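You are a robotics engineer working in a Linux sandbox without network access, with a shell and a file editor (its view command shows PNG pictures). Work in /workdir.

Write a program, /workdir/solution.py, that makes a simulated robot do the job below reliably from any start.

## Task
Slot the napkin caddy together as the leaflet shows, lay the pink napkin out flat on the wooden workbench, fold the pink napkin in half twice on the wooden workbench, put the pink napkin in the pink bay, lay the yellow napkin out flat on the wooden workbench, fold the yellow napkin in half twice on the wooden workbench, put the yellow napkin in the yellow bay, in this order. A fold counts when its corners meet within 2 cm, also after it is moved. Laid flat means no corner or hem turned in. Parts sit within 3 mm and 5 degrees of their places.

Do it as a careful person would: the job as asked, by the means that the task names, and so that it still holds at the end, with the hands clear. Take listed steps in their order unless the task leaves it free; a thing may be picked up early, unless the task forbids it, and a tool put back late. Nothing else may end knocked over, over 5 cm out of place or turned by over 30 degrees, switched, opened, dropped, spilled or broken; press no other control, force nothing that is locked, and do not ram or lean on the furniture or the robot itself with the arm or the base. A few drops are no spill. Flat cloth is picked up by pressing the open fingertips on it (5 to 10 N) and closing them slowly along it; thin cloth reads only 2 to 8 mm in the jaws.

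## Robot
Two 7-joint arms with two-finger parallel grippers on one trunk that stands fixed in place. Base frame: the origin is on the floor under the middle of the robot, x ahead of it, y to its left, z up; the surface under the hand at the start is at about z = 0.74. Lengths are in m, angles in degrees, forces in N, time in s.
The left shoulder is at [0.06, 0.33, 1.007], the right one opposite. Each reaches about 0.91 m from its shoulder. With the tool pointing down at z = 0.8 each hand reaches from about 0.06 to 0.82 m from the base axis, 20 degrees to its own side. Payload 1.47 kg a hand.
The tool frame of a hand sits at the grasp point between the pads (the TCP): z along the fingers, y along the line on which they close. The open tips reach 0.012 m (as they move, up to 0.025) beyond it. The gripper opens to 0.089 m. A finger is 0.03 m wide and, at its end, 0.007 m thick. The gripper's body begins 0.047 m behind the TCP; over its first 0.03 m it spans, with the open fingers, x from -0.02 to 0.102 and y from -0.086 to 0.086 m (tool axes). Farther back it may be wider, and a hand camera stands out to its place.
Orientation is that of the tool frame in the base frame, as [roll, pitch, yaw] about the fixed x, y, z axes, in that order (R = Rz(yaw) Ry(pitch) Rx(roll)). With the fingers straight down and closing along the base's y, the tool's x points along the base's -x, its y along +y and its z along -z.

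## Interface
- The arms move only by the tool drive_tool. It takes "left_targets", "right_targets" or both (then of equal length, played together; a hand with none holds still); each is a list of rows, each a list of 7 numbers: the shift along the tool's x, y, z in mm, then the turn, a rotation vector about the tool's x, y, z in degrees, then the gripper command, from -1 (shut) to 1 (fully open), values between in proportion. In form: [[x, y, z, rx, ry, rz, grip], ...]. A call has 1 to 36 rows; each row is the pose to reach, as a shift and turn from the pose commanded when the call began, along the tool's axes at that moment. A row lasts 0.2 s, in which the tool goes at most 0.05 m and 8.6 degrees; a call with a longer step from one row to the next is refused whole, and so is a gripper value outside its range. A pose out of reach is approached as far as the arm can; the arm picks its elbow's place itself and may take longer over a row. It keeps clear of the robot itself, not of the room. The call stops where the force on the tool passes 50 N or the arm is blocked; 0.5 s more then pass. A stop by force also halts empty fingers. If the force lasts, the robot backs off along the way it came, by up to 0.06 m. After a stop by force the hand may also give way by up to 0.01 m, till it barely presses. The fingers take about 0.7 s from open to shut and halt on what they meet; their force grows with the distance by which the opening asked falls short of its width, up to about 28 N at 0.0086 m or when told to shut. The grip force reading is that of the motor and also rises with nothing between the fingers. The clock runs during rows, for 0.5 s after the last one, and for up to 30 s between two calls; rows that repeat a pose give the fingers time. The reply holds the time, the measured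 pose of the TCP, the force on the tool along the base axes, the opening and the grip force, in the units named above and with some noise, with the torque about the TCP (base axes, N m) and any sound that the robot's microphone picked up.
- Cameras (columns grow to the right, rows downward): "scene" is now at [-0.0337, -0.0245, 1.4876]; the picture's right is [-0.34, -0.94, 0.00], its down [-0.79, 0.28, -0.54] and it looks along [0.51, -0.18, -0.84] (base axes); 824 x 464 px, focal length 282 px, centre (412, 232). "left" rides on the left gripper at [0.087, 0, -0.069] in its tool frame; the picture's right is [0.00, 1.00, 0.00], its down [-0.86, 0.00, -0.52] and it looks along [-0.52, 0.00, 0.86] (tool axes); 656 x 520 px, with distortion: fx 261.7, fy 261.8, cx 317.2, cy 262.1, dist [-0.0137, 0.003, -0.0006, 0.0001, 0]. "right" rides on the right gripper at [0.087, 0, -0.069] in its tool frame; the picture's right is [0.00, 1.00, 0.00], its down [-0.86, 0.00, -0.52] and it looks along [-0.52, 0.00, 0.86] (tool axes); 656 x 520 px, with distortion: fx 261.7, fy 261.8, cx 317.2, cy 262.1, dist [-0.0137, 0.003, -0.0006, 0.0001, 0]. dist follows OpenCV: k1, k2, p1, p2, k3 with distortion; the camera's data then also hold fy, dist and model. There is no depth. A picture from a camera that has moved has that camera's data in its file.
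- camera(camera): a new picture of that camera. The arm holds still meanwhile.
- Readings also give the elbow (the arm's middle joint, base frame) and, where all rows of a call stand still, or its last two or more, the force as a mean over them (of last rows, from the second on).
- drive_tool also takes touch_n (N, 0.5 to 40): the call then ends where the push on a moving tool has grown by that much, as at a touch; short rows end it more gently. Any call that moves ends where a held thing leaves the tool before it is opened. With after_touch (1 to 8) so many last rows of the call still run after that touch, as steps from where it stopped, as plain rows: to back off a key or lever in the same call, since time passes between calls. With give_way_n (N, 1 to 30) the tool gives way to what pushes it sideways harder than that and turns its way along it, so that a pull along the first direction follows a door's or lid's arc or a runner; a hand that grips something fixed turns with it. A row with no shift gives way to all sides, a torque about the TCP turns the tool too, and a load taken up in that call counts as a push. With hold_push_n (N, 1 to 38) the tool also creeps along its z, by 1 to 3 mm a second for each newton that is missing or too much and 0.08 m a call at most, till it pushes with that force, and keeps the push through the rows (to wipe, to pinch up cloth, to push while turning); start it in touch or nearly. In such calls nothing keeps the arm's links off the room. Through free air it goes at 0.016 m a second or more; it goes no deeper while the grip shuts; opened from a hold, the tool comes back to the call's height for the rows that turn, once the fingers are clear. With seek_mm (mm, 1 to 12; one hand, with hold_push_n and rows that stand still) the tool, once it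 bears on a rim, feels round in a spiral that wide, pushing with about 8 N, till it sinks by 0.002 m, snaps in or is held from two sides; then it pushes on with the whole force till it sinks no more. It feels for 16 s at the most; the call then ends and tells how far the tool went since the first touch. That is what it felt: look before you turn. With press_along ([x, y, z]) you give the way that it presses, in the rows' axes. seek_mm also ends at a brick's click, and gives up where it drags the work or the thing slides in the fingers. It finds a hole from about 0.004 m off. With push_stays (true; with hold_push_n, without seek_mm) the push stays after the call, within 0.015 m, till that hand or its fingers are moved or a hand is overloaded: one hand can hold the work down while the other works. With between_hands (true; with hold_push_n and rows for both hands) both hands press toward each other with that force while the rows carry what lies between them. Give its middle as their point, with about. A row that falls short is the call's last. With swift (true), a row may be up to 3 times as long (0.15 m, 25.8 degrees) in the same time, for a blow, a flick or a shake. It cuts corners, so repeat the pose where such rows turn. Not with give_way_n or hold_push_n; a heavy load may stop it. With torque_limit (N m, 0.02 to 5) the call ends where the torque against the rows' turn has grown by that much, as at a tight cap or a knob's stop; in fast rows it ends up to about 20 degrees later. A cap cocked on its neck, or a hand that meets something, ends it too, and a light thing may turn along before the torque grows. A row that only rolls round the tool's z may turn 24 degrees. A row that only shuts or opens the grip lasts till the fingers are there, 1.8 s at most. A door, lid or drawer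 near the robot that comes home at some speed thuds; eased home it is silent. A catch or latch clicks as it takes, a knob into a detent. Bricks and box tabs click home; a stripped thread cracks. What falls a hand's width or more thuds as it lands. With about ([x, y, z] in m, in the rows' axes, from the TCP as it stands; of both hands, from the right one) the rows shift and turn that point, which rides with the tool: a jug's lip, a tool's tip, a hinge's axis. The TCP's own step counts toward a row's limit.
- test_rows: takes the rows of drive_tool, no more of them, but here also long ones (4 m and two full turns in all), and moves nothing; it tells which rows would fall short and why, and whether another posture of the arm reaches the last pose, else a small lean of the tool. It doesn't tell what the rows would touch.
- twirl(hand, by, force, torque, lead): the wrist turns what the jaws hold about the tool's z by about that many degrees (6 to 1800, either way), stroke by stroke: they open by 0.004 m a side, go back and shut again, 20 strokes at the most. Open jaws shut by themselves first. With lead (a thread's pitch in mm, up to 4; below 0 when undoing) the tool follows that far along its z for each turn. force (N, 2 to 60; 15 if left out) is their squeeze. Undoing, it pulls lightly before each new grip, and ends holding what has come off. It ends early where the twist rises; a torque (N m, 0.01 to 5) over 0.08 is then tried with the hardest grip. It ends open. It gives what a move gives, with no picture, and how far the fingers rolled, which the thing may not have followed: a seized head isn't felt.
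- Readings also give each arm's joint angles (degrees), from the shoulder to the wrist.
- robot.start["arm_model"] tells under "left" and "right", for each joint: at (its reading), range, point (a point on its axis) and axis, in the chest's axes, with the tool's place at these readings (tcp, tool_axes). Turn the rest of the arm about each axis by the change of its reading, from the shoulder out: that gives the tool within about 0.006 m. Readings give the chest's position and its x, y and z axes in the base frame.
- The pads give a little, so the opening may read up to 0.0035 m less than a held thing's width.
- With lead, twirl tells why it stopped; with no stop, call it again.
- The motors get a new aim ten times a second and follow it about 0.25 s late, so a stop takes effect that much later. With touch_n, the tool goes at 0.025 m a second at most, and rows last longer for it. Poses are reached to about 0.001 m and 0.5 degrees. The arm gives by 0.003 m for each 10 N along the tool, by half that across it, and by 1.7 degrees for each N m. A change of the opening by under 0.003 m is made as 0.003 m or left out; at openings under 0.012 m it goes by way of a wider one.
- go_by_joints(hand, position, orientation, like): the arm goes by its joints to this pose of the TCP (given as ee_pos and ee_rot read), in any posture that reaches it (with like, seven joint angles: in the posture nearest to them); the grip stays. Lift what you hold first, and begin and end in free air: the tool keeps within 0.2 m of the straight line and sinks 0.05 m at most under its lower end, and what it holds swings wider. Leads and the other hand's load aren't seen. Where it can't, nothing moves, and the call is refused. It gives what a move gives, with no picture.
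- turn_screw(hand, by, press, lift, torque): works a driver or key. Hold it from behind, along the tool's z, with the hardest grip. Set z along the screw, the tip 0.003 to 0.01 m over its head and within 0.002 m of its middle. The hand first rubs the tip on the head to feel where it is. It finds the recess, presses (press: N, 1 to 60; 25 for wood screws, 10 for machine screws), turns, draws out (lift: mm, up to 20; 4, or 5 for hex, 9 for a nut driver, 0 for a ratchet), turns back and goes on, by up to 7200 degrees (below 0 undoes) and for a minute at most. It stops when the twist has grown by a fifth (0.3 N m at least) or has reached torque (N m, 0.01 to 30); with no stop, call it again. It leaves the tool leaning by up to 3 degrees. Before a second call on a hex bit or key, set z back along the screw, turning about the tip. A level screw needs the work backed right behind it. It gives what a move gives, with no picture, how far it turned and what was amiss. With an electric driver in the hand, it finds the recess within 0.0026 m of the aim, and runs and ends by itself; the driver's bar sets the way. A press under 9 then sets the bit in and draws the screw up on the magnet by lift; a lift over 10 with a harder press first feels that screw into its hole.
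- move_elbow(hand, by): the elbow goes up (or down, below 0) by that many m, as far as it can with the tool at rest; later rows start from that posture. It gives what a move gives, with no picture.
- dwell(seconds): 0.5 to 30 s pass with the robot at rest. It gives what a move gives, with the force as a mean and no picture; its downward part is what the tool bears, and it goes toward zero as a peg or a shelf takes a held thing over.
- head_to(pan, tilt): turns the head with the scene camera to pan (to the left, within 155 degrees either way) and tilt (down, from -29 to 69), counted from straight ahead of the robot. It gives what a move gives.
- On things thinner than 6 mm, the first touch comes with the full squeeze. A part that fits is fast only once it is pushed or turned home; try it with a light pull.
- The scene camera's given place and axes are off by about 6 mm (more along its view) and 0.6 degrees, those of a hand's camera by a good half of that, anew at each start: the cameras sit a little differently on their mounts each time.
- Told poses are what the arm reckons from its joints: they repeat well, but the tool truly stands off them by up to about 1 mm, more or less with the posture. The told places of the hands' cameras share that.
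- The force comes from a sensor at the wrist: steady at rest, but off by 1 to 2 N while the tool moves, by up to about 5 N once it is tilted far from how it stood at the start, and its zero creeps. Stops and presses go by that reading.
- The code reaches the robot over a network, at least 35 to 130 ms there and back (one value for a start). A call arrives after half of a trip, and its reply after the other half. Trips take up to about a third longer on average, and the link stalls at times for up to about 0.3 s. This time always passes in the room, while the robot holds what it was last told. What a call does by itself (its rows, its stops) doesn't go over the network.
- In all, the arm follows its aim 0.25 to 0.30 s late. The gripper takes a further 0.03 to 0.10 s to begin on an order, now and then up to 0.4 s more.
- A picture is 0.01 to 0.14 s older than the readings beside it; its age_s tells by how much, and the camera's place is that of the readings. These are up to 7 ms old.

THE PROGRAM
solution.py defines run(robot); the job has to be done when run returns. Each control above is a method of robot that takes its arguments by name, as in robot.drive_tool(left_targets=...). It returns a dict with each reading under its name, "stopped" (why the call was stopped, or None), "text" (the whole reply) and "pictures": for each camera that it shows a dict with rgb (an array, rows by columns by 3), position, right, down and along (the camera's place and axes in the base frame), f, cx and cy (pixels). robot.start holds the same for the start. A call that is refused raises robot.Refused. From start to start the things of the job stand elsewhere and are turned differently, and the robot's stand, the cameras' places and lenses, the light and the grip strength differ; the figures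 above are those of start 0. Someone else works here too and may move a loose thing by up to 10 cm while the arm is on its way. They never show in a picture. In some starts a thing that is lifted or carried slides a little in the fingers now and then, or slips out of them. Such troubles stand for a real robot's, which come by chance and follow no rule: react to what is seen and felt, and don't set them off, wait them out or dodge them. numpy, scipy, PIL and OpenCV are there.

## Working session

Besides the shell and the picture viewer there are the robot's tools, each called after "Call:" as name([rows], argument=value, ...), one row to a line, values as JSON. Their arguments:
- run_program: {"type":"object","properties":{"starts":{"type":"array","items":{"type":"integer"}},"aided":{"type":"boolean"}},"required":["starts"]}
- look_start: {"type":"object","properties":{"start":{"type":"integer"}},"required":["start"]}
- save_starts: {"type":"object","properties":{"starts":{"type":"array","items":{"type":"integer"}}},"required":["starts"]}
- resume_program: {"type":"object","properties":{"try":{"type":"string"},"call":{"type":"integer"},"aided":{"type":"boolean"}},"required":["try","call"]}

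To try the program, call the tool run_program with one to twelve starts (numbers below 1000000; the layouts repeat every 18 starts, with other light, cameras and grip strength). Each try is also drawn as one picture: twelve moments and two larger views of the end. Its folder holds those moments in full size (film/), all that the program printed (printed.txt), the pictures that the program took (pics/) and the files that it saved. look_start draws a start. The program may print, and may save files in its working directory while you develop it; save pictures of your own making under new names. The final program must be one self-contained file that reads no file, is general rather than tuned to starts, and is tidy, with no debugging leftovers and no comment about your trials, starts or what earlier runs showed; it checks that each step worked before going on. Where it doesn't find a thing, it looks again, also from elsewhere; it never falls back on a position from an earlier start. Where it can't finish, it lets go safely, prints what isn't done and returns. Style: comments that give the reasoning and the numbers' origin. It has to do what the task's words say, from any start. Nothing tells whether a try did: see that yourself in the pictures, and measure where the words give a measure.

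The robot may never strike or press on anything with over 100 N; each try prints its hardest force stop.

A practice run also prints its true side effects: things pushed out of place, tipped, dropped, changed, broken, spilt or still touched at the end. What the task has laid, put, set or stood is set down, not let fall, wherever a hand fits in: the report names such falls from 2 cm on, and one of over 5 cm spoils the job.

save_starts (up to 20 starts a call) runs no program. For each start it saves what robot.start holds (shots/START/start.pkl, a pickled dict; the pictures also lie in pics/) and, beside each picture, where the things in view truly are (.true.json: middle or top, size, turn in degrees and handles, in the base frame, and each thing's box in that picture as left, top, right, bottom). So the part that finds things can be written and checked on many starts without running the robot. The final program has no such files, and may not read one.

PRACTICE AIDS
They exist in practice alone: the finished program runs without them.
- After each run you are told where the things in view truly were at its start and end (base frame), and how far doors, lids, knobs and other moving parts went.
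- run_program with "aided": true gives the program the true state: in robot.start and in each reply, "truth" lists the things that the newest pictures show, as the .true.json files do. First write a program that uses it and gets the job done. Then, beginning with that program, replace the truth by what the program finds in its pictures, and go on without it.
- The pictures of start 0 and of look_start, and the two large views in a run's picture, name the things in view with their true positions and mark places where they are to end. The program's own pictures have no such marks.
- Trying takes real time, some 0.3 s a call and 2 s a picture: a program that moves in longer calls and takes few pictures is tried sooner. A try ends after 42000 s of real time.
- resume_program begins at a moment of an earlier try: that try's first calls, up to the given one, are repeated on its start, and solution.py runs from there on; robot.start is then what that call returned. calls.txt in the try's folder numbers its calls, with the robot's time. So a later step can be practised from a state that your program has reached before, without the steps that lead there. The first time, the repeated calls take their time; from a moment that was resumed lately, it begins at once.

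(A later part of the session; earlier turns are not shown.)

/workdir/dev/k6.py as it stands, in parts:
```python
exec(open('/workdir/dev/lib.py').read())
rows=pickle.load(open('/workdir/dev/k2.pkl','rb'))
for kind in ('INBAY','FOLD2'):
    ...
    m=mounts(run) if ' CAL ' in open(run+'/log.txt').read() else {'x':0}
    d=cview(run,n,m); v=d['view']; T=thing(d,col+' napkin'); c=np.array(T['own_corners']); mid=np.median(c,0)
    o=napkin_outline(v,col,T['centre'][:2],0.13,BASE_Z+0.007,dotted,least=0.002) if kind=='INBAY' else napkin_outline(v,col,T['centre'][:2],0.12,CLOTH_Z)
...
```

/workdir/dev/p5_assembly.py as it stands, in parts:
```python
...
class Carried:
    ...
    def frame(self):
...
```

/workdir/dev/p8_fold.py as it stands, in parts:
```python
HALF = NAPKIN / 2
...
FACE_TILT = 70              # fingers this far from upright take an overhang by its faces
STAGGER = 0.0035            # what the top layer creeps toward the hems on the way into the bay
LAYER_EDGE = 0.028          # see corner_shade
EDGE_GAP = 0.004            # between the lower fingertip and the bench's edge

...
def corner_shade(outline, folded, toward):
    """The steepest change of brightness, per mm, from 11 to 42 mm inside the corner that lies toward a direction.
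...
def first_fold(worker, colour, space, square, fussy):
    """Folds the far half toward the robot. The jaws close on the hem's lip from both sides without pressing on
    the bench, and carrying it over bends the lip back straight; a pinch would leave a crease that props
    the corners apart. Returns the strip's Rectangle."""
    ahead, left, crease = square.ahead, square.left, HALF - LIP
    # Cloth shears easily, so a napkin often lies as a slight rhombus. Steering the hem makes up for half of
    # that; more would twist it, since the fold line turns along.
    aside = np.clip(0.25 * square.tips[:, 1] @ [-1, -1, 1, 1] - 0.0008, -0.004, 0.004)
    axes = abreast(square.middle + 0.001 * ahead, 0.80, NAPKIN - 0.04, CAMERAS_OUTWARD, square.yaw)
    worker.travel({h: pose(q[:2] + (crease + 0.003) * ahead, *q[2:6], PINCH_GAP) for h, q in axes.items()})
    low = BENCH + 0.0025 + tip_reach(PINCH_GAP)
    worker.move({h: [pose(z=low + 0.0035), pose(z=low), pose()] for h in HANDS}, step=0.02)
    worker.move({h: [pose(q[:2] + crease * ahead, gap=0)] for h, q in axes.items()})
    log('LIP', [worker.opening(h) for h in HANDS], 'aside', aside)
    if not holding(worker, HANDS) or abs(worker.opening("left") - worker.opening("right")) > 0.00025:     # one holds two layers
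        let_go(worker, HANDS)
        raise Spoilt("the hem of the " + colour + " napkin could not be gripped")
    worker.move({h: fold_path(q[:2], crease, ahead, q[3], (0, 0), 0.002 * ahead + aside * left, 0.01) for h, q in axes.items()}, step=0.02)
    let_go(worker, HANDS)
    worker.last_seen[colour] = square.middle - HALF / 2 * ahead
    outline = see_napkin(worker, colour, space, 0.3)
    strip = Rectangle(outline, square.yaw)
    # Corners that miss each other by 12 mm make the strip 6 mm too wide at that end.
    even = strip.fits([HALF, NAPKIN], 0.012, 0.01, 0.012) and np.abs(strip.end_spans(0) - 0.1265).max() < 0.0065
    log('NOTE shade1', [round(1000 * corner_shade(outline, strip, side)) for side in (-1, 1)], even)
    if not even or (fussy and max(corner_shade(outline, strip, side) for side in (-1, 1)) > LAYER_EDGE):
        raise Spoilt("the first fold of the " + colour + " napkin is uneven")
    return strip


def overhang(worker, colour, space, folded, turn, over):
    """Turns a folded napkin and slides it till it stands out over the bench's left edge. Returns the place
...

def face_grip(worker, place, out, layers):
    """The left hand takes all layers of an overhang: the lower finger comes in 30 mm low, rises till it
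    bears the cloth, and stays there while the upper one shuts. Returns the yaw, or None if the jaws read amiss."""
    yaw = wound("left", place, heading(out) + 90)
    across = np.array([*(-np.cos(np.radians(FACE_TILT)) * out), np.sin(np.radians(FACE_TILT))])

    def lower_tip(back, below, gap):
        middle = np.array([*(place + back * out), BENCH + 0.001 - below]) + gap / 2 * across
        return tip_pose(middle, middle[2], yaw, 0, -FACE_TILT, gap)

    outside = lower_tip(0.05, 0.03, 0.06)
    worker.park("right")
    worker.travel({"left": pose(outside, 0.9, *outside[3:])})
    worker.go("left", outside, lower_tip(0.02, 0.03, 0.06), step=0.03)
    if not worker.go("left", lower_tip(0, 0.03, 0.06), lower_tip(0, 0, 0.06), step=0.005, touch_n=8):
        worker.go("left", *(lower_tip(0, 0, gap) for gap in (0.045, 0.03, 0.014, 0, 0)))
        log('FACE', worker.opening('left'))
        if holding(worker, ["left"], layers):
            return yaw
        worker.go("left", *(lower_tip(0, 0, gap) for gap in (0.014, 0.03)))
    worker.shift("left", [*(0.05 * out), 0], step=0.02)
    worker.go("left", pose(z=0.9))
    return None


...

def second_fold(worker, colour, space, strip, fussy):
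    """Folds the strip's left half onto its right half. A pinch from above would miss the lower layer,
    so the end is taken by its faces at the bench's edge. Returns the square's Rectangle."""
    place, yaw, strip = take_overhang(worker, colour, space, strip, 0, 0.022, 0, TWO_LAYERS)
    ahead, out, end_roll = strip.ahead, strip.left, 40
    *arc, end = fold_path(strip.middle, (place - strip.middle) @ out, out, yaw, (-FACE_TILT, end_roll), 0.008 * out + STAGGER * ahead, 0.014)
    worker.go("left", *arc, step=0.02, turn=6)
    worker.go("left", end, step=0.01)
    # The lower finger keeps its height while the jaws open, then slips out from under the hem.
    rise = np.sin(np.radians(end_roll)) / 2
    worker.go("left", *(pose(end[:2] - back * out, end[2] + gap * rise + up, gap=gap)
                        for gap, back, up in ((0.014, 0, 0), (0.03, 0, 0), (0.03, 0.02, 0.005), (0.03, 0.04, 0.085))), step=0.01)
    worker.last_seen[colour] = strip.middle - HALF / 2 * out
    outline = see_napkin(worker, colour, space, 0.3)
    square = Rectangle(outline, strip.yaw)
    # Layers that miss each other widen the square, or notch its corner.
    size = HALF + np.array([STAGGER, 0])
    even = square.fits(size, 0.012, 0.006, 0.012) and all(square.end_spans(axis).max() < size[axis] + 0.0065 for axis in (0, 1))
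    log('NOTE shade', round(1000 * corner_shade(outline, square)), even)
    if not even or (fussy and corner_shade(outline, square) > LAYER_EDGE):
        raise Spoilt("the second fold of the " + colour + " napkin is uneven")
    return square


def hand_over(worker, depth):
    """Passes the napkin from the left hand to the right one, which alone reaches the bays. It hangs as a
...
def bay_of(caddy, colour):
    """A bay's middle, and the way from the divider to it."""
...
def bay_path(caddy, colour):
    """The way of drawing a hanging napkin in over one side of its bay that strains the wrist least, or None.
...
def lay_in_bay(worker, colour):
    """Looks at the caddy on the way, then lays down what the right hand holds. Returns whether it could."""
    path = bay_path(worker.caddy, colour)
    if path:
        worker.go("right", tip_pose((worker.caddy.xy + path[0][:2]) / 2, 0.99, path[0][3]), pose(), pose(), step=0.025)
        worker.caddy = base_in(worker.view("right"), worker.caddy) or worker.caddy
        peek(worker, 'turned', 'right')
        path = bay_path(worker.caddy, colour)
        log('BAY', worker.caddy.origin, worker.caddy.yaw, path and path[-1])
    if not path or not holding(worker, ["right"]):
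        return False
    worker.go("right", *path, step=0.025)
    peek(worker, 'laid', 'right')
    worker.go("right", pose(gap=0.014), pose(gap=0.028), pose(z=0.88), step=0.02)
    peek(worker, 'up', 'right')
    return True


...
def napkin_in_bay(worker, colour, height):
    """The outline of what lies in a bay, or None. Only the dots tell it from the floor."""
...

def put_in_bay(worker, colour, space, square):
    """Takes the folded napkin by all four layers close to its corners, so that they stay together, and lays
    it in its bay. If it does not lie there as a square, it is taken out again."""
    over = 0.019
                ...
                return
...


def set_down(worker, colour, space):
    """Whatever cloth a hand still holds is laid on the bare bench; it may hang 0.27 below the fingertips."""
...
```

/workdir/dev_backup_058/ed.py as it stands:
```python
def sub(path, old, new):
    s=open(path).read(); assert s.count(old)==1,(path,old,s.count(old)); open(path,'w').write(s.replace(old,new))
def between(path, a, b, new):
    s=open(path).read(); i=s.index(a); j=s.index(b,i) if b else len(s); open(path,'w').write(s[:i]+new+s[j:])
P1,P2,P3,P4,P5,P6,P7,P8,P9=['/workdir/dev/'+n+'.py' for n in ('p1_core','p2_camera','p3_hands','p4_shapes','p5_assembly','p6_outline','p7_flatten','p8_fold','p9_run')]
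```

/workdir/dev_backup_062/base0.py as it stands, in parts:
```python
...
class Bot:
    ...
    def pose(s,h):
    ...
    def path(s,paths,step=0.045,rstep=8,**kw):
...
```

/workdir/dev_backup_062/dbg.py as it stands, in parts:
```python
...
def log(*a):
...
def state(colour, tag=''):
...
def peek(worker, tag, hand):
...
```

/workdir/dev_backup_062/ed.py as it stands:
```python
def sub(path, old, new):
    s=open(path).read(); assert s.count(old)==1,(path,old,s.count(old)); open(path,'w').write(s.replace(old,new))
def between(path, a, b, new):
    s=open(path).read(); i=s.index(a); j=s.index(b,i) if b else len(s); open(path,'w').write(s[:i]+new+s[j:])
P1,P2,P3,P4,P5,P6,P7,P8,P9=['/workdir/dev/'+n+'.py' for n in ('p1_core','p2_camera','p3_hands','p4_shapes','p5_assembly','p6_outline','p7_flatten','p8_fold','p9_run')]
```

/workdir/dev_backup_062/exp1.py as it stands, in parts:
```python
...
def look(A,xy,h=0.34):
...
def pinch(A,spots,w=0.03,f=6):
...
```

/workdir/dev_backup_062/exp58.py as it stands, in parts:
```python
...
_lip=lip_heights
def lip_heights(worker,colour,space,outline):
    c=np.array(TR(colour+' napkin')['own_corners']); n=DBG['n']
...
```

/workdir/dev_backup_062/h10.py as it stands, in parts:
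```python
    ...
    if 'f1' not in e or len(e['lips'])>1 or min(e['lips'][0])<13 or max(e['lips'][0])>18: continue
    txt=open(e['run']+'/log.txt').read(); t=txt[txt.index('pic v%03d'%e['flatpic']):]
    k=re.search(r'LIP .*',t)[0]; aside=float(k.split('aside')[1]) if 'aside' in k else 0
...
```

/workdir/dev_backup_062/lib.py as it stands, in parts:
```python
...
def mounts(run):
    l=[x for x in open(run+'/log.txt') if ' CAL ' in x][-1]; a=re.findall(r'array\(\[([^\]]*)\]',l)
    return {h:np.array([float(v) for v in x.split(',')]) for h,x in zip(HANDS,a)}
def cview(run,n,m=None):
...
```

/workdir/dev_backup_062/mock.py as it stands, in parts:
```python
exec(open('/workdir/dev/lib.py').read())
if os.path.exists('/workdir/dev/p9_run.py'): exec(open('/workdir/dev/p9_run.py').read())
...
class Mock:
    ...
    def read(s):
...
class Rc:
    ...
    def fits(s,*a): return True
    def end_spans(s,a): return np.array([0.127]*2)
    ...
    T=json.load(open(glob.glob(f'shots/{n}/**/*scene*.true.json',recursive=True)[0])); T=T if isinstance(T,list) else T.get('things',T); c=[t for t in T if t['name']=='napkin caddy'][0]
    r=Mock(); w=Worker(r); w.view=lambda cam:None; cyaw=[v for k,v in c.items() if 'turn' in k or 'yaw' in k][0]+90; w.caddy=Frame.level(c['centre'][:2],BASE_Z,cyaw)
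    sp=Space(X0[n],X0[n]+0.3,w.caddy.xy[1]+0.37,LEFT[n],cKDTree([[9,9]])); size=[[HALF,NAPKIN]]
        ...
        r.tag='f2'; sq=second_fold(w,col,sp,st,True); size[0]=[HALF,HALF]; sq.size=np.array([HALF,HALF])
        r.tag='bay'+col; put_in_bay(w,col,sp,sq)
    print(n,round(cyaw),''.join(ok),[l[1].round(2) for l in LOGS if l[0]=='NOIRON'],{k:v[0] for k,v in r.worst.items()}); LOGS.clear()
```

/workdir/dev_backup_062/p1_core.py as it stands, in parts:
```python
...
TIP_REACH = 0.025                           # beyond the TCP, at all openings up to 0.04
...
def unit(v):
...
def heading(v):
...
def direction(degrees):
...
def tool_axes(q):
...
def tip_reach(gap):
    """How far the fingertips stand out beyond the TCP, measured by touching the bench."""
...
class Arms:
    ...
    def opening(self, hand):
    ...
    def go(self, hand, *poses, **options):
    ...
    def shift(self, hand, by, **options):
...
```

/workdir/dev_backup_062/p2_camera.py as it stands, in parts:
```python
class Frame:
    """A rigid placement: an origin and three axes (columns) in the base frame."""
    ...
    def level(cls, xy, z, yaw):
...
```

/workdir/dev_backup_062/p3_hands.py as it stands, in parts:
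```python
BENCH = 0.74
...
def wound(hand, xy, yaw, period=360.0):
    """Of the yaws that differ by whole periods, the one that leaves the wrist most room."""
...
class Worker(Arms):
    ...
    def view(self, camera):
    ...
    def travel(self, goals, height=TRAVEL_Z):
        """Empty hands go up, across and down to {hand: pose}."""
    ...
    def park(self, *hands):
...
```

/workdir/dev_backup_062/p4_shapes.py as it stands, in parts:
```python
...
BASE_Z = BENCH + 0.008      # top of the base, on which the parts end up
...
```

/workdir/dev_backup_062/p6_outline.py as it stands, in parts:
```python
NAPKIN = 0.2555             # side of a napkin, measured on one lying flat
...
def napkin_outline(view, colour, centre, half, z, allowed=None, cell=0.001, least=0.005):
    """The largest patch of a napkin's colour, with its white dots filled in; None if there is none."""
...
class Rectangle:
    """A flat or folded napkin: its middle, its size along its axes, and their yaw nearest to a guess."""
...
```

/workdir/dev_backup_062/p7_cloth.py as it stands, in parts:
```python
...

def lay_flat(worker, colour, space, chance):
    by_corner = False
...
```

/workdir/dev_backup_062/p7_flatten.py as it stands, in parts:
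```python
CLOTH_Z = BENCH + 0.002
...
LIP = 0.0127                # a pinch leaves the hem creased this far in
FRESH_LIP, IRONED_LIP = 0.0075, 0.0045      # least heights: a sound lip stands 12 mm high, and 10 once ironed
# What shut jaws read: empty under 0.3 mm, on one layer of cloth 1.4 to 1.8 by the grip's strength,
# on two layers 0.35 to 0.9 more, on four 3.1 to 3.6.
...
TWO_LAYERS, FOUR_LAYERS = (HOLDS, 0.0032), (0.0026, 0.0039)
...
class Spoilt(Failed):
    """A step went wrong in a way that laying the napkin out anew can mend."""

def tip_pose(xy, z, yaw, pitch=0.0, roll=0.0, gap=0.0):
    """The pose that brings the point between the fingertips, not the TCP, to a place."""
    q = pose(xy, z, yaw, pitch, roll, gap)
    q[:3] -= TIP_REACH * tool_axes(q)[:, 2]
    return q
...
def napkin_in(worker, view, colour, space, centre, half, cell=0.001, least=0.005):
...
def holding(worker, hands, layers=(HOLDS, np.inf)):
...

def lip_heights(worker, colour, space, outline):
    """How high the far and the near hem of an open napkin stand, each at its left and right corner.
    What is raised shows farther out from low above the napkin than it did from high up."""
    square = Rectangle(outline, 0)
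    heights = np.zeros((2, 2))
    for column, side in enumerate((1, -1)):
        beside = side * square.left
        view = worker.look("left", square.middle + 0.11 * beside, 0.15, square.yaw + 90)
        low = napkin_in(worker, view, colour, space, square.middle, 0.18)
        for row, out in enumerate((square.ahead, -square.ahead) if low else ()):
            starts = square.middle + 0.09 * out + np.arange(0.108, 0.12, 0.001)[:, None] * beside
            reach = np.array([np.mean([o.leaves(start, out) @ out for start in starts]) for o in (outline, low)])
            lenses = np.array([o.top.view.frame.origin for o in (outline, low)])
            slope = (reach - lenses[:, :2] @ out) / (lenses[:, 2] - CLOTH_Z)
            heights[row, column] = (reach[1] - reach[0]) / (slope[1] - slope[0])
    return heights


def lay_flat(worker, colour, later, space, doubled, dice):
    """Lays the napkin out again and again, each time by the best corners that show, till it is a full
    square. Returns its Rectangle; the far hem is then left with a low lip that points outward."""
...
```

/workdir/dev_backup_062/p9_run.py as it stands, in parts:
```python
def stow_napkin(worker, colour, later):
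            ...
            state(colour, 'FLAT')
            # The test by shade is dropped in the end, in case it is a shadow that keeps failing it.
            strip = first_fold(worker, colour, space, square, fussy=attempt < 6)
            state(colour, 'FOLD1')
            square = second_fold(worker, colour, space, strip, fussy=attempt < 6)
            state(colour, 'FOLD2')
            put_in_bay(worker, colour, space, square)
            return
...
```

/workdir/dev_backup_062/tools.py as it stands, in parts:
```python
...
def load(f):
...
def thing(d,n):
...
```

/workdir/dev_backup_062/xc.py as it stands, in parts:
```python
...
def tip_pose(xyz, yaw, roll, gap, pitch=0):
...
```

```bash
cd /workdir; cat > /tmp/e.py <<'EOF'
exec(open('/workdir/dev/ed.py').read())
sub(P8,'''STAGGER = 0.0035            # what the top layer creeps toward the hems on the way into the bay
LAYER_EDGE = 0.028          # see corner_shade
''','''LAYER_EDGE = 0.025          # see corner_shade
''')
sub(P8,'''    log('NOTE shade1', [round(1000 * corner_shade(outline, strip, side)) for side in (-1, 1)], even)
    if not even or (fussy and max(corner_shade(outline, strip, side) for side in (-1, 1)) > LAYER_EDGE):''',
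'''    log('NOTE shade1', [round(1000 * corner_shade(outline, strip, side * left - ahead)) for side in (1, -1)], even)
    if not even or (fussy and max(corner_shade(outline, strip, side * left - ahead) for side in (1, -1)) > LAYER_EDGE):''')
between(P8,'def face_grip(','def second_fold(','''def face_grip(worker, place, out, sweep):
    """The left hand takes all layers of an overhang: the lower finger comes in 30 mm low, rises till it bears
    the cloth, and stays there while the upper one shuts. It ends the rise with a sweep outward, since a corner
    that hangs straight down would else be folded under. Returns the hand's yaw and whether it shut."""
    yaw = wound("left", place, heading(out) + 90)
    across = np.array([*(-np.cos(np.radians(FACE_TILT)) * out), np.sin(np.radians(FACE_TILT))])

    def lower_tip(back, below, gap):
        middle = np.array([*(place + back * out), BENCH + 0.001 - below]) + gap / 2 * across
        return tip_pose(middle, middle[2], yaw, 0, -FACE_TILT, gap, tip_reach(gap))

    outside = lower_tip(0.05, 0.03, 0.06)
    worker.park("right")
    worker.travel({"left": pose(outside, 0.9, *outside[3:])})
    worker.go("left", outside, lower_tip(0.02, 0.03, 0.06), step=0.03)
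    rise = lower_tip(0, 0.03, 0.06), lower_tip(0, 0.014, 0.06), lower_tip(sweep, 0, 0.06)
    if worker.go("left", *rise, step=0.005, touch_n=8):
        return yaw, False
    worker.go("left", *(lower_tip(sweep, 0, gap) for gap in (0.045, 0.03, 0.014, 0, 0)))
    log('FACE', worker.opening('left'))
    return yaw, True


def take_overhang(worker, colour, space, folded, turn, over, aside, sweep, layers):
    """Slides a folded napkin over the edge and grips it there, so far beside its middle toward the robot.
    Returns the place at the edge, the hand's yaw and the napkin's Rectangle."""
    for attempt in range(3):
        place, folded = overhang(worker, colour, space, folded, turn * (attempt == 0), over + 0.003 * attempt)
        place = place - aside * folded.ahead
        yaw, shut = face_grip(worker, place, folded.left, sweep)
        if shut and holding(worker, ["left"], layers):
            return place, yaw, folded
        doubled = shut and worker.opening("left") >= layers[1]          # a corner is folded under, and would stay so
        if shut:
            worker.go("left", *(pose(z=worker.aim["left"][2] + gap / 2, gap=gap) for gap in (0.014, 0.03)))
        worker.shift("left", [*(0.05 * folded.left), 0], step=0.02)
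        worker.go("left", pose(z=0.9))
        if doubled:
            break
    raise Spoilt("the " + colour + " napkin could not be gripped at the bench's edge")


''')
sub(P8,"take_overhang(worker, colour, space, strip, 0, 0.022, 0, TWO_LAYERS)","take_overhang(worker, colour, space, strip, 0, 0.022, 0, 0, TWO_LAYERS)")
sub(P8,"0.008 * out + STAGGER * ahead, 0.014)","0.007 * out, 0.014)")
sub(P8,'''    size = HALF + np.array([STAGGER, 0])
    even = square.fits(size, 0.012, 0.006, 0.012) and all(square.end_spans(axis).max() < size[axis] + 0.0065 for axis in (0, 1))
    log('NOTE shade', round(1000 * corner_shade(outline, square)), even)
    if not even or (fussy and corner_shade(outline, square) > LAYER_EDGE):''','''    even = square.fits(HALF, 0.012, 0.007, 0.012) and max(square.end_spans(axis).max() for axis in (0, 1)) < HALF + 0.0075
    log('NOTE shade', round(1000 * corner_shade(outline, square, -ahead - out)), even)
    if not even or (fussy and corner_shade(outline, square, -ahead - out) > LAYER_EDGE):''')
sub(P8,'''    """Looks at the caddy on the way, then lays down what the right hand holds. Returns whether it could."""''',
'''    """Looks at the caddy on the way, then lays down what the right hand holds.
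    Returns the direction in which it drew the napkin, or None if it could not."""''')
sub(P8,'''    if not path or not holding(worker, ["right"]):
        return False''','''    if not path or not holding(worker, ["right"]):
        return None''')
sub(P8,'''    peek(worker, 'up', 'right')
    return True''','''    peek(worker, 'up', 'right')
    return unit(path[-1][:2] - path[0][:2])''')
between(P8,'def put_in_bay(','def set_down(','''def put_in_bay(worker, colour, space, square, fussy):
    """Takes the folded napkin by all four layers close to its corners, so that they stay together, and lays
    it in its bay. If it does not lie there as a square with its corners together, it is taken out again."""
    depth, sweep = 0.015, 0.005
    place, yaw, square = take_overhang(worker, colour, space, square, -90, EDGE_GAP + sweep + depth, HALF / 2 - 0.02, sweep, FOUR_LAYERS)
    peek(worker, 'face', 'left')
    # Bending the gripped corner up past its yield creases all layers alike; in the bay they then point down together.
    worker.go("left", *(tip_pose(place - back * square.left, z, yaw, 0, roll) for back, z, roll in (
        (0, 0.752, -60), (0.006, 0.749, -20), (0.008, 0.748, 5), (0.03, 0.8, 0), (0.08, 0.88, 0))), step=0.022)
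    drawn = lay_in_bay(worker, colour) if hand_over(worker, depth) else None
    if drawn is not None:
        middle, away = bay_of(worker.caddy, colour)
        for height in (0.3, 0.24):
            outline = napkin_in_bay(worker, colour, height)
            square = outline and Rectangle(outline, worker.caddy.yaw)
            if square and np.linalg.norm(square.middle - middle) < 0.025 and square.fits(HALF, 0.014, 0.016, 0.016):
                log('NOTE shade bay', round(1000 * corner_shade(outline, square, drawn - away)))
                if not fussy or corner_shade(outline, square, drawn - away) < LAYER_EDGE:
                    return
        if outline:
            yaw = wound("right", middle, heading(-away))
            across = direction(yaw + 90)
            pinch(worker, {"right": (middle + (np.clip((outline.middle - middle) @ across, -0.02, 0.02) + 0.02) * across, across, yaw)}, 0.04, BASE_Z + 0.006)
    set_down(worker, colour, space)
    raise Spoilt("the " + colour + " napkin did not get into its bay folded")


''')
sub(P7,'''def tip_pose(xy, z, yaw, pitch=0.0, roll=0.0, gap=0.0):''','''def tip_pose(xy, z, yaw, pitch=0.0, roll=0.0, gap=0.0, reach=TIP_REACH):''')
sub(P7,"q[:3] -= TIP_REACH * tool_axes(q)[:, 2]","q[:3] -= reach * tool_axes(q)[:, 2]")
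sub(P7,'''FRESH_LIP, IRONED_LIP = 0.0075, 0.0045      # least heights: a sound lip stands 12 mm high, and 10 once ironed
''','''SOUND_LIP = 0.0045          # least height: a lip stands 12 mm high, and 10 once ironed
''')
between(P7,'def lip_heights(','def lay_flat(','''def lip_heights(worker, colour, space, outline):
    """How high the far and the near hem of an open napkin stand, each at its left and right corner.
    What is raised shifts against the bench as the camera moves along a side."""
    square = Rectangle(outline, 0)
    heights = np.zeros((2, 2))
    for column, side in enumerate((1, -1)):
        beside = side * square.left
        views = [worker.look("left", square.middle + NAPKIN / 2 * beside + side * along * square.ahead, 0.17, square.yaw + 90, 22)
                 for along in (-0.042, 0.042)]
        outlines = [napkin_in(worker, view, colour, space, square.middle, 0.18) for view in views]
        lenses = np.array([view.frame.origin for view in views])
        for row, end in enumerate((1, -1) if all(outlines) else ()):
            diagonal = end * square.ahead + beside
            reach = np.array([(o.points @ diagonal).max() for o in outlines])
            slope = (reach - lenses[:, :2] @ diagonal) / (lenses[:, 2] - CLOTH_Z)
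            heights[row, column] = (reach[1] - reach[0]) / (slope[1] - slope[0])
    return heights


''')
s=open(P7).read().replace('FRESH_LIP','SOUND_LIP').replace('IRONED_LIP','SOUND_LIP'); open(P7,'w').write(s)
sub(P9,'''            # The test by shade is dropped in the end, in case it is a shadow that keeps failing it.
            strip = first_fold(worker, colour, space, square, fussy=attempt < 6)
            state(colour, 'FOLD1')
            square = second_fold(worker, colour, space, strip, fussy=attempt < 6)
            state(colour, 'FOLD2')
            put_in_bay(worker, colour, space, square)''','''            fussy = attempt < 5         # the test by shade is dropped in the end, in case a shadow keeps failing it
            strip = first_fold(worker, colour, space, square, fussy)
            state(colour, 'FOLD1')
            square = second_fold(worker, colour, space, strip, fussy)
            state(colour, 'FOLD2')
            put_in_bay(worker, colour, space, square, fussy)''')
EOF
python3 /tmp/e.py; sed -i 's/put_in_bay(w,col,sp,sq)/put_in_bay(w,col,sp,sq,True); r.tag="lip"; lip_heights(w,col,sp,Rc(sp.middle,[NAPKIN]*2))/; s/w.view=lambda cam:None; cyaw/w.view=lambda cam:type("V",(),{"frame":w.tool("left")}); napkin_in=lambda *a:None; cyaw/' dev/mock.py; python3 -c "__name__='x'; exec(open('dev/mock.py').read())" 2>&1 | tail -20
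cat > /tmp/t.py <<'EOF'
exec(open('/workdir/dev/lib.py').read())
rows=pickle.load(open('/workdir/dev/k2.pkl','rb'))
for run,_,n,col,sp,s2 in [x for x in rows if x[1]=='INBAY' and x[0][-12:-9] in('056','058')]:
    t=open(run+'/log.txt').read(); t=t[:t.index('pic v%03d'%n)]; a=re.findall(r'\] BAY \[([^\]]*)\] (\S+)',t)[-1]; cad=Frame.level([float(x) for x in a[0].split()][:2],BASE_Z,float(a[1]))
    d=cview(run,n); T=thing(d,col+' napkin'); mid=np.median(np.array(T['own_corners']),0); p=bay_path(cad,col); m,away=bay_of(cad,col)
    o=napkin_outline(d['view'],col,m,0.13,BASE_Z+0.007,dotted,least=0.002); R=Rectangle(o,cad.yaw)
    print('%.2f/%.0f/%d'%(unit(unit(p[-1][:2]-p[0][:2])-away)@unit(mid[:2]-T['centre'][:2]),1000*np.linalg.norm(R.middle-m),R.fits(HALF,.014,.016,.016)),end=' ')
EOF
python3 /tmp/t.py
```

```text
0 0 llllllll [] {('baypink', 'right', 'wrist'): np.float64(-28.597)}
1 0 llllllll [] {('baypink', 'right', 'wrist'): np.float64(-12.835), ('lip', 'right', 'wrist'): np.float64(-12.835)}
2 0 llllllll [] {}
3 0 llllllll [] {}
4 -2 llllllll [] {('baypink', 'right', 'wrist'): np.float64(-5.294), ('lip', 'right', 'wrist'): np.float64(-5.294)}
5 0 llllllll [] {('baypink', 'right', 'wrist'): np.float64(-12.835), ('lip', 'right', 'wrist'): np.float64(-12.835)}
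6 0 llllllll [] {('baypink', 'right', 'wrist'): np.float64(-12.835), ('lip', 'right', 'wrist'): np.float64(-12.835)}
7 0 llllllll [] {('baypink', 'right', 'wrist'): np.float64(-4.342), ('lip', 'right', 'wrist'): np.float64(-4.342)}
8 -5 llllllll [] {}
9 2 llllllll [] {('baypink', 'right', 'wrist'): np.float64(-6.583), ('lip', 'right', 'wrist'): np.float64(-6.583)}
10 0 llllllll [] {('baypink', 'right', 'wrist'): np.float64(-3.021), ('lip', 'right', 'wrist'): np.float64(-3.021)}
11 183 llllllll [] {('bayyellow', 'right', 'wrist'): np.float64(-16.06), ('lip', 'right', 'wrist'): np.float64(-16.06)}
12 -12 llllllll [] {('baypink', 'right', 'wrist'): np.float64(-20.593), ('lip', 'right', 'wrist'): np.float64(-20.593)}
13 0 llllllll [] {}
14 0 llllllll [] {('baypink', 'right', 'wrist'): np.float64(-5.326), ('lip', 'right', 'wrist'): np.float64(-5.326)}
15 0 llllllll [] {('baypink', 'right', 'wrist'): np.float64(-12.835), ('lip', 'right', 'wrist'): np.float64(-12.835)}
16 0 llllllll [] {('baypink', 'right', 'wrist'): np.float64(-3.021), ('lip', 'right', 'wrist'): np.float64(-3.021)}
17 0 llllllll [] {('baypink', 'right', 'wrist'): np.float64(-3.021), ('lip', 'right', 'wrist'): np.float64(-3.021)}
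1.00/6/1 1.00/7/1 1.00/3/1 1.00/2/1 1.00/4/1 1.00/2/1 1.00/1/1 1.00/11/1 1.00/7/1 1.00/2/1 1.00/8/1 1.00/1/1 1.00/4/1 1.00/1/1 1.00/8/1 1.00/2/1 1.00/6/1 1.00/3/1 1.00/4/1 1.00/2/1 1.00/2/1 1.00/5/1 1.00/4/1 1.00/4/1 1.00/6/1 1.00/7/1 1.00/2/1 1.00/2/1 1.00/6/1 1.00/2/1 
```

```bash
cd /workdir; ls; ls dev | head -150; cat dev/bf.sh; wc -l dev/p[0-9]*.py dev/dbg.py; cat dev/exp58.py; cat dev/exp12.py; cat dev/dbg.py
```

```text
dev
dev_backup_050
dev_backup_051
dev_backup_052
dev_backup_054
dev_backup_056
dev_backup_057
dev_backup_058
dev_backup_062
pics
runs
shots
solution.py
start0
all0.png
all1.png
b1.py
b2.py
b9.sh
base0.py
bf.sh
build.sh
c1.py
c2.py
corners.py
ctrace.py
dbg.py
ed.py
evalc.py
exp1.py
exp10.py
exp11.py
exp12.py
exp13.py
exp2.py
exp3.py
exp4.py
exp45.py
exp5.py
exp55.py
exp57.py
exp58.py
exp59.py
exp6.py
exp60.py
exp7.py
exp8.py
exp9.py
f1.pkl
f1.py
f2.pkl
f2.py
f3.py
f4.py
f5.py
f6.py
f7.py
f8.py
f9.py
g1.py
g2.py
g3.py
g4.py
g5.py
g6.py
h1.py
h10.py
h11.py
h12.py
h13.py
h2.py
h3.py
h4.py
h5.py
h6.py
h7.py
h8.py
h9.py
k1.py
k10.py
k11.pkl
k11.py
k12.py
k2.pkl
k2.py
k3.py
k4.py
k5.py
k6.npy
k6.py
k7.py
k8.py
k9.npy
k9.py
lg.sh
lib.py
loc.py
loc2.py
loc3.py
m1.py
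m2.py
m3.py
m4.py
mock.py
mont.py
moved.py
multi.sh
old_p7.py
p1_core.py
p2_camera.py
p3_hands.py
p4_shapes.py
p4b_stray.py
p5_assembly.py
p6_outline.py
p7_cloth.py
p7_flatten.py
p8_fold.py
p9_run.py
s052.txt
sh2.py
sheet.py
show.py
slips.py
sum.py
t1.py
t2.py
t20.py
t3.py
t4.py
t5.py
t57.py
t58.py
tools.py
uvw.py
v.png
v1.png
v2.png
xc.py
xlib.py
xr.py
zoomc.py
#!/bin/sh
# bf.sh exp.py : dev build of everything
cd /workdir; dev/build.sh p1_core.py p2_camera.py p3_hands.py p4_shapes.py p4b_stray.py p5_assembly.py p6_outline.py p7_flatten.py p8_fold.py p9_run.py dbg.py "$@"
   180 dev/p1_core.py
   128 dev/p2_camera.py
    93 dev/p3_hands.py
   180 dev/p4_shapes.py
    53 dev/p4b_stray.py
   494 dev/p5_assembly.py
   188 dev/p6_outline.py
   286 dev/p7_cloth.py
   491 dev/p7_flatten.py
   285 dev/p8_fold.py
    38 dev/p9_run.py
    60 dev/dbg.py
  2476 total
DBG['limit']=3000
_lip=lip_heights
def lip_heights(worker,colour,space,outline):
    c=np.array(TR(colour+' napkin')['own_corners']); n=DBG['n']
    far=np.argsort(-c[:,0]); o=sorted(far[:2],key=lambda i:-c[i,1])+sorted(far[2:],key=lambda i:-c[i,1])
    true=c[o,2].reshape(2,2)-0.741
    try: m=_lip(worker,colour,space,outline)
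    except (Failed, worker.robot.Refused): raise
    except Exception as e: m=np.zeros((2,2)); log('NOTE lipcrash',repr(e))
    log('LIPS',colour,n,(1000*true).round().astype(int).ravel().tolist(),(1000*m).round().astype(int).ravel().tolist())
    return true
_put=put_in_bay
def put_in_bay(worker,colour,space,square):
    worker.look('left',square.middle+0.022*(square.ahead+square.left),0.13,square.yaw+135); state(colour,'LOW2')
    return _put(worker,colour,space,square)
DBG['limit']=2300
def crimp(colour):
    r=(5,30)[(DBG['salt']+(colour=='pink'))%2]; log('NOTE crimp',r); return r

# ---- development only ----
import pickle, time, json
np.set_printoptions(precision=4, suppress=True, linewidth=200)
_LOG = open('log.txt', 'a')
_T0 = time.time()
DBG = {'n': 0, 'truth': None, 'sim': 0, 'calls': 0, 'all': {}}
def log(*a):
    print('[%5.0f %6.1f c%d]' % (time.time() - _T0, DBG['sim'], DBG['calls']), *a, file=_LOG); _LOG.flush()
def TR(name):
    return (TRS(name) or [None])[0]
def TRS(name):
    return DBG['all'].get(name, [])
def _note(tr):
    DBG['truth'] = tr
    for n in {t['name'] for t in tr or []}: DBG['all'][n] = [t for t in tr if t['name'] == n]
class Spy:
    def __init__(s, r):
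        s._r = r; s.start = r.start; s.Refused = r.Refused; _note(r.start.get('truth')); s.last = r.start
    def __getattr__(s, name):
        f = getattr(s._r, name)
        def g(**kw):
            if name == 'camera' and DBG['sim'] > DBG.get('limit', 1e9): raise Failed('dev time limit')
            out = f(**kw); DBG['calls'] += 1
            if 'truth' in out: _note(out['truth'])
            if 'time_s' in out: DBG['sim'] = out['time_s']; s.last = out
            if name == 'camera':
                DBG['n'] += 1
                p = dict(out['pictures'][kw['camera']]); rgb = p.pop('rgb')
                nm = 'v%03d' % DBG['n']
                cv2.imwrite(nm + '.png', rgb[:, :, ::-1])
                pickle.dump({'cam': p, 'name': kw['camera'], 'truth': out.get('truth'), 'state': {k: v for k, v in s.last.items() if k not in ('pictures', 'truth', 'text')}}, open(nm + '.pkl', 'wb'))
                log('   pic', nm, kw['camera'])
            elif name in ('drive_tool', 'go_by_joints'):
                hs = [h for h in HANDS if h + '_targets' in kw or kw.get('hand') == h]
                log('  ', {k: v for k, v in kw.items() if 'targets' not in k} or '', *['%s%s%s F%s o%.4f j7=%.0f' % (h[0], out[h + '_ee_pos'], out[h + '_ee_rot'], out.get(h + '_mean force', out[h + '_contact_force']), out[h + '_opening'], out[h + '_joint angles'][6]) for h in hs], out['stopped'] or '', *[l for l in out['text'].split('\n') if ':' not in l or 'sound' in l or 'short' in l])
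            return out
        return g
def state(colour, tag=''):
    T = TR(colour + ' napkin'); fresh = any(t['name'] == colour + ' napkin' for t in DBG['truth'] or [])
    if T:
        c = np.array(T['own_corners']); d = [int(1000 * np.linalg.norm(c[i] - c[j])) for i, j in ((0, 1), (1, 2), (2, 3), (3, 0), (0, 2), (1, 3))]
        if tag == 'FLAT':
            far = np.argsort(-c[:, 0]); o = sorted(far[:2], key=lambda i: -c[i, 1]) + sorted(far[2:], key=lambda i: -c[i, 1])
            DBG['order'] = [o[3], o[1], o[0], o[2]]; DBG['colour'] = colour
        log('STATE', tag, 'open', T['lies_open'], 'top', T['top_z'], 'd', d, c.tolist(), '' if fresh else 'STALE')
def peek(worker, tag, hand):
    if DBG['truth'] is None: return
    for cam in (hand, 'scene', other(hand)):
        worker.picture(cam)
        T = [t for t in DBG['truth'] or [] if t['name'] == DBG['colour'] + ' napkin']
        if T: break
    else: return log('TP', tag, 'unseen')
    c = np.array(T[0]['own_corners'])[DBG['order']]; f = lambda v: ','.join('%d' % round(x * 1000) for x in v)
    d = worker.tool(hand).into(c); sp = max(np.linalg.norm(a - b) for a in c for b in c)
    log('TP', tag, 'v%d' % DBG['n'], hand, 'D', f(d[0]), 'BAC', *[f(x - d[0]) for x in d[1:]], 'sp %.0f' % (sp * 1000))
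_run = run
def run(robot):
    DBG['salt'] = int(abs(robot.start['left_ee_pos'][0]) * 1e4 + robot.start['pictures']['scene']['rgb'][::7, ::7].sum())
    _run(Spy(robot))
```

```bash
cd /workdir; cat dev/p1_core.py dev/p9_run.py
```

```text
import itertools

import cv2
import numpy as np
from scipy import ndimage
from scipy.optimize import least_squares
from scipy.spatial import cKDTree
from scipy.spatial.transform import Rotation

HANDS = ("left", "right")
SHOULDER = {"left": np.array([0.06, 0.33]), "right": np.array([0.06, -0.33])}
FULL_GAP = 0.089                            # the gripper's widest opening
TIP_REACH = 0.025                           # beyond the TCP, at all openings up to 0.04
CAMERA_IN_TOOL = np.array([0.087, 0.0, -0.069])
FINGERS_DOWN = np.diag([-1.0, 1.0, -1.0])   # tool axes at yaw 0: the camera is on the robot's side
KEEP = np.nan                               # in a pose: leave this number as it is


class Failed(Exception):
    """A step that could not be done; the message says which."""


def unit(v):
    return np.asarray(v, float) / max(np.linalg.norm(v), 1e-12)


def heading(v):
    return np.degrees(np.arctan2(v[1], v[0]))


def direction(degrees):
    return np.array([np.cos(np.radians(degrees)), np.sin(np.radians(degrees))])


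def wrap(degrees, period=360.0):
    return (degrees + period / 2) % period - period / 2


def turn_z(degrees):
    return Rotation.from_euler("z", degrees, degrees=True).as_matrix()


def pose(xy=(KEEP, KEEP), z=KEEP, yaw=KEEP, pitch=KEEP, roll=KEEP, gap=KEEP):
    """A hand's pose as 7 numbers. Yaw is not wrapped, so that it also tells the wrist's winding;
    pitch leans the fingers to the camera's side, roll along the closing line; gap 0 is shut."""
    return np.array([xy[0], xy[1], z, yaw, pitch, roll, gap], float)


def tool_axes(q):
    return Rotation.from_euler("ZYX", [q[3], q[4], -q[5]], degrees=True).as_matrix() @ FINGERS_DOWN


def tip_reach(gap):
    """How far the fingertips stand out beyond the TCP, measured by touching the bench."""
    return np.interp(gap, (0, 0.02, 0.04, 0.06, FULL_GAP), (0.0247, 0.0257, 0.0242, 0.0214, 0.0122))


def wrist_middle(hand, xy):
    """The yaw at which the last joint is in the middle of its range: camera away from the shoulder."""
    return heading(np.asarray(xy[:2]) - SHOULDER[hand]) + (180.0 if hand == "left" else -180.0)


class Arms:
    """Moves the hands through poses in the base frame and keeps the newest readings."""

    def __init__(self, robot):
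        self.robot = robot
        self.reading = robot.start if "left_ee_pos" in robot.start else robot.dwell(seconds=0.5)
        self.gap = {h: self.opening(h) * (self.opening(h) > 0.012) for h in HANDS}
        self.aim = {h: self.at(h) for h in HANDS}

    def opening(self, hand):
        return self.reading[hand + "_opening"]

    def force(self, hand):
        return np.array(self.reading.get(hand + "_mean force", self.reading[hand + "_contact_force"]))

    def push(self, hands, newtons):
        """What hands that are in free air now will read when they press down so hard: the zero creeps by up to 3 N."""
        return newtons + float(np.clip(np.mean([self.force(h)[2] for h in hands]), 1 - newtons, 4))

    def torque(self, hand):
        return np.array(self.reading[hand + "_ft_torque"])

    def axes(self, hand):
        return Rotation.from_euler("xyz", self.reading[hand + "_ee_rot"], degrees=True).as_matrix()

    def at(self, hand):
        """The measured pose, with the yaw unwrapped by the last joint's angle."""
        place = np.array(self.reading[hand + "_ee_pos"])
        yaw, pitch, roll = Rotation.from_matrix(self.axes(hand) @ FINGERS_DOWN).as_euler("ZYX", degrees=True)
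        wrist = self.reading[hand + "_joint angles"][6]
        near = wrist_middle(hand, place) + (wrist if hand == "left" else -wrist)
        return pose(place, place[2], near + wrap(yaw - near), pitch, -roll, self.gap[hand])

    def arrived(self, hand, planned=None):
        """Keeps track of the commanded pose, from which rows count. The tool lands up to 0.5 mm and
        0.25 degrees beside it, anew each time, so the readings only correct it by a third."""
        self.aim[hand] = self.at(hand)
        if planned is not None:
            off = self.aim[hand] - planned
            if np.abs(off[:3]).max() < 0.0015 and np.abs(off[3:6]).max() < 0.7:
                self.aim[hand] = planned + off / 3

    def rows(self, hand, poses):
        origin, axes = self.aim[hand][:3], tool_axes(self.aim[hand])
        return [[*(axes.T @ (q[:3] - origin) * 1000),
                 *Rotation.from_matrix(axes.T @ tool_axes(q)).as_rotvec(degrees=True),
                 float(np.clip(2 * q[6] / FULL_GAP - 1, -1, 1))] for q in poses]

    def sample(self, paths, step, turn):
        """Cuts the hands' paths into rows that are played together. The gap changes at the
        start of a leg, since in-between openings under 12 mm make the fingers open again."""
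        last = {h: self.aim[h] for h in paths}
        samples = {h: [] for h in paths}
        for leg in zip(*paths.values()):
            goal = {h: np.where(np.isnan(q), last[h], q) for h, q in zip(paths, leg)}
            change = [goal[h] - last[h] for h in paths]
            count = max(max(np.linalg.norm(d[:3]) / step, np.linalg.norm(d[3:6]) / turn) for d in change)
            count = max(1, int(np.ceil(count - 1e-6)))
            for h in paths:
                part = np.linspace(last[h], goal[h], count + 1)[1:]
                part[:, 6] = goal[h][6]
                samples[h].extend(part)
            last = goal
        return samples

    def move(self, paths, step=0.04, turn=7.0, again=True, **options):
        """Plays {hand: [poses]}; step and turn are per row of 0.2 s. Returns why it stopped, or None."""
        rest = paths
        while all(rest.values()):
            # A call has 36 rows. The rest is cut anew, since a hand may have fallen short.
            samples = self.sample(rest, step, turn)
            part, rest = {h: samples[h][:36] for h in paths}, {h: samples[h][36:] for h in paths}
            self.reading = self.robot.drive_tool(**{h + "_targets": self.rows(h, part[h]) for h in paths}, **options)
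            for h in paths:
                self.gap[h] = part[h][-1][6]
                self.arrived(h, None if self.reading["stopped"] else part[h][-1])
            if self.reading["stopped"]:
                return self.reading["stopped"]
        # After a press the commanded pose lies some mm inside the work, so the next move falls short once.
        ends = {h: [samples[h][-1]] for h in paths}
        if again and not options and any(np.linalg.norm(self.aim[h][:3] - ends[h][0][:3]) > 0.003 for h in paths):
            return self.move(ends, again=False)
        return None

    def go(self, hand, *poses, **options):
        return self.move({hand: poses}, **options)

    def shift(self, hand, by, **options):
        goal = self.aim[hand].copy()
        goal[:3] += by
        return self.go(hand, goal, **options)

    def still(self, gaps, **options):
        """Rows that stand still and only set the gaps: {hand: [gap, ...]}."""
        rows = {h + "_targets": [[0] * 6 + [float(np.clip(2 * g / FULL_GAP - 1, -1, 1))] for g in gaps[h]] for h in gaps}
        self.reading = self.robot.drive_tool(**rows, **options)
        for h in gaps:
            self.gap[h] = self.aim[h][6] = gaps[h][-1]
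            self.arrived(h, None if options else self.aim[h])
        return self.reading["stopped"]

    def swing(self, hand, goal):
        """To a pose by the joints, elbow straight up. Rows alone let the elbow wander, and near the
        shoulder that can leave the first joint at its end."""
        mirror = 1 if hand == "right" else -1
        like = [mirror * heading(goal[:2] - SHOULDER[hand]), 20, 0, 100, 0, 70, mirror * (wrist_middle(hand, goal) - goal[3])]
        turn = Rotation.from_matrix(tool_axes(goal)).as_euler("xyz", degrees=True)
        try:
            self.reading = self.robot.go_by_joints(hand=hand, position=goal[:3].tolist(), orientation=turn.tolist(), like=like)
            self.arrived(hand, np.append(goal[:6], self.gap[hand]))
        except self.robot.Refused:
            self.go(hand, goal)

    def rest(self, seconds=0.5):
        self.reading = self.robot.dwell(seconds=seconds)

    def picture(self, camera):
        return self.robot.camera(camera=camera)["pictures"][camera]


def stow_napkin(worker, colour, later):
    """One napkin's three steps. After a step that went wrong it is laid out anew."""
    dice = np.random.default_rng(0)
    space = survey(worker)
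    if later:
        clear_space(worker, colour, later, space)
    for attempt in range(15):
        try:
            square = lay_flat(worker, colour, later, space, attempt > 0, dice)
            state(colour, 'FLAT')
            fussy = attempt < 5         # the test by shade is dropped in the end, in case a shadow keeps failing it
            strip = first_fold(worker, colour, space, square, fussy)
            state(colour, 'FOLD1')
            square = second_fold(worker, colour, space, strip, fussy)
            state(colour, 'FOLD2')
            put_in_bay(worker, colour, space, square, fussy)
            return
        except Spoilt as trouble:
            log('SPOILT', trouble)
            reason = str(trouble)
    raise Failed(reason)


def run(robot):
    worker = Worker(robot)
    jobs = [("slot the caddy together", assemble, ()),
            ("lay out, fold and put away the pink napkin", stow_napkin, ("pink", "yellow")),
            ("lay out, fold and put away the yellow napkin", stow_napkin, ("yellow", None))]
    for done, (_, job, arguments) in enumerate(jobs):
        try:
            job(worker, *arguments)
        except (Failed, robot.Refused) as trouble:      # each step puts down what it holds before it gives up
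            log('FAILED', trouble)
            print("Not done: %s (%s)." % ("; ".join(name for name, _, _ in jobs[done:]), trouble))
            break
    worker.park(*HANDS)
```

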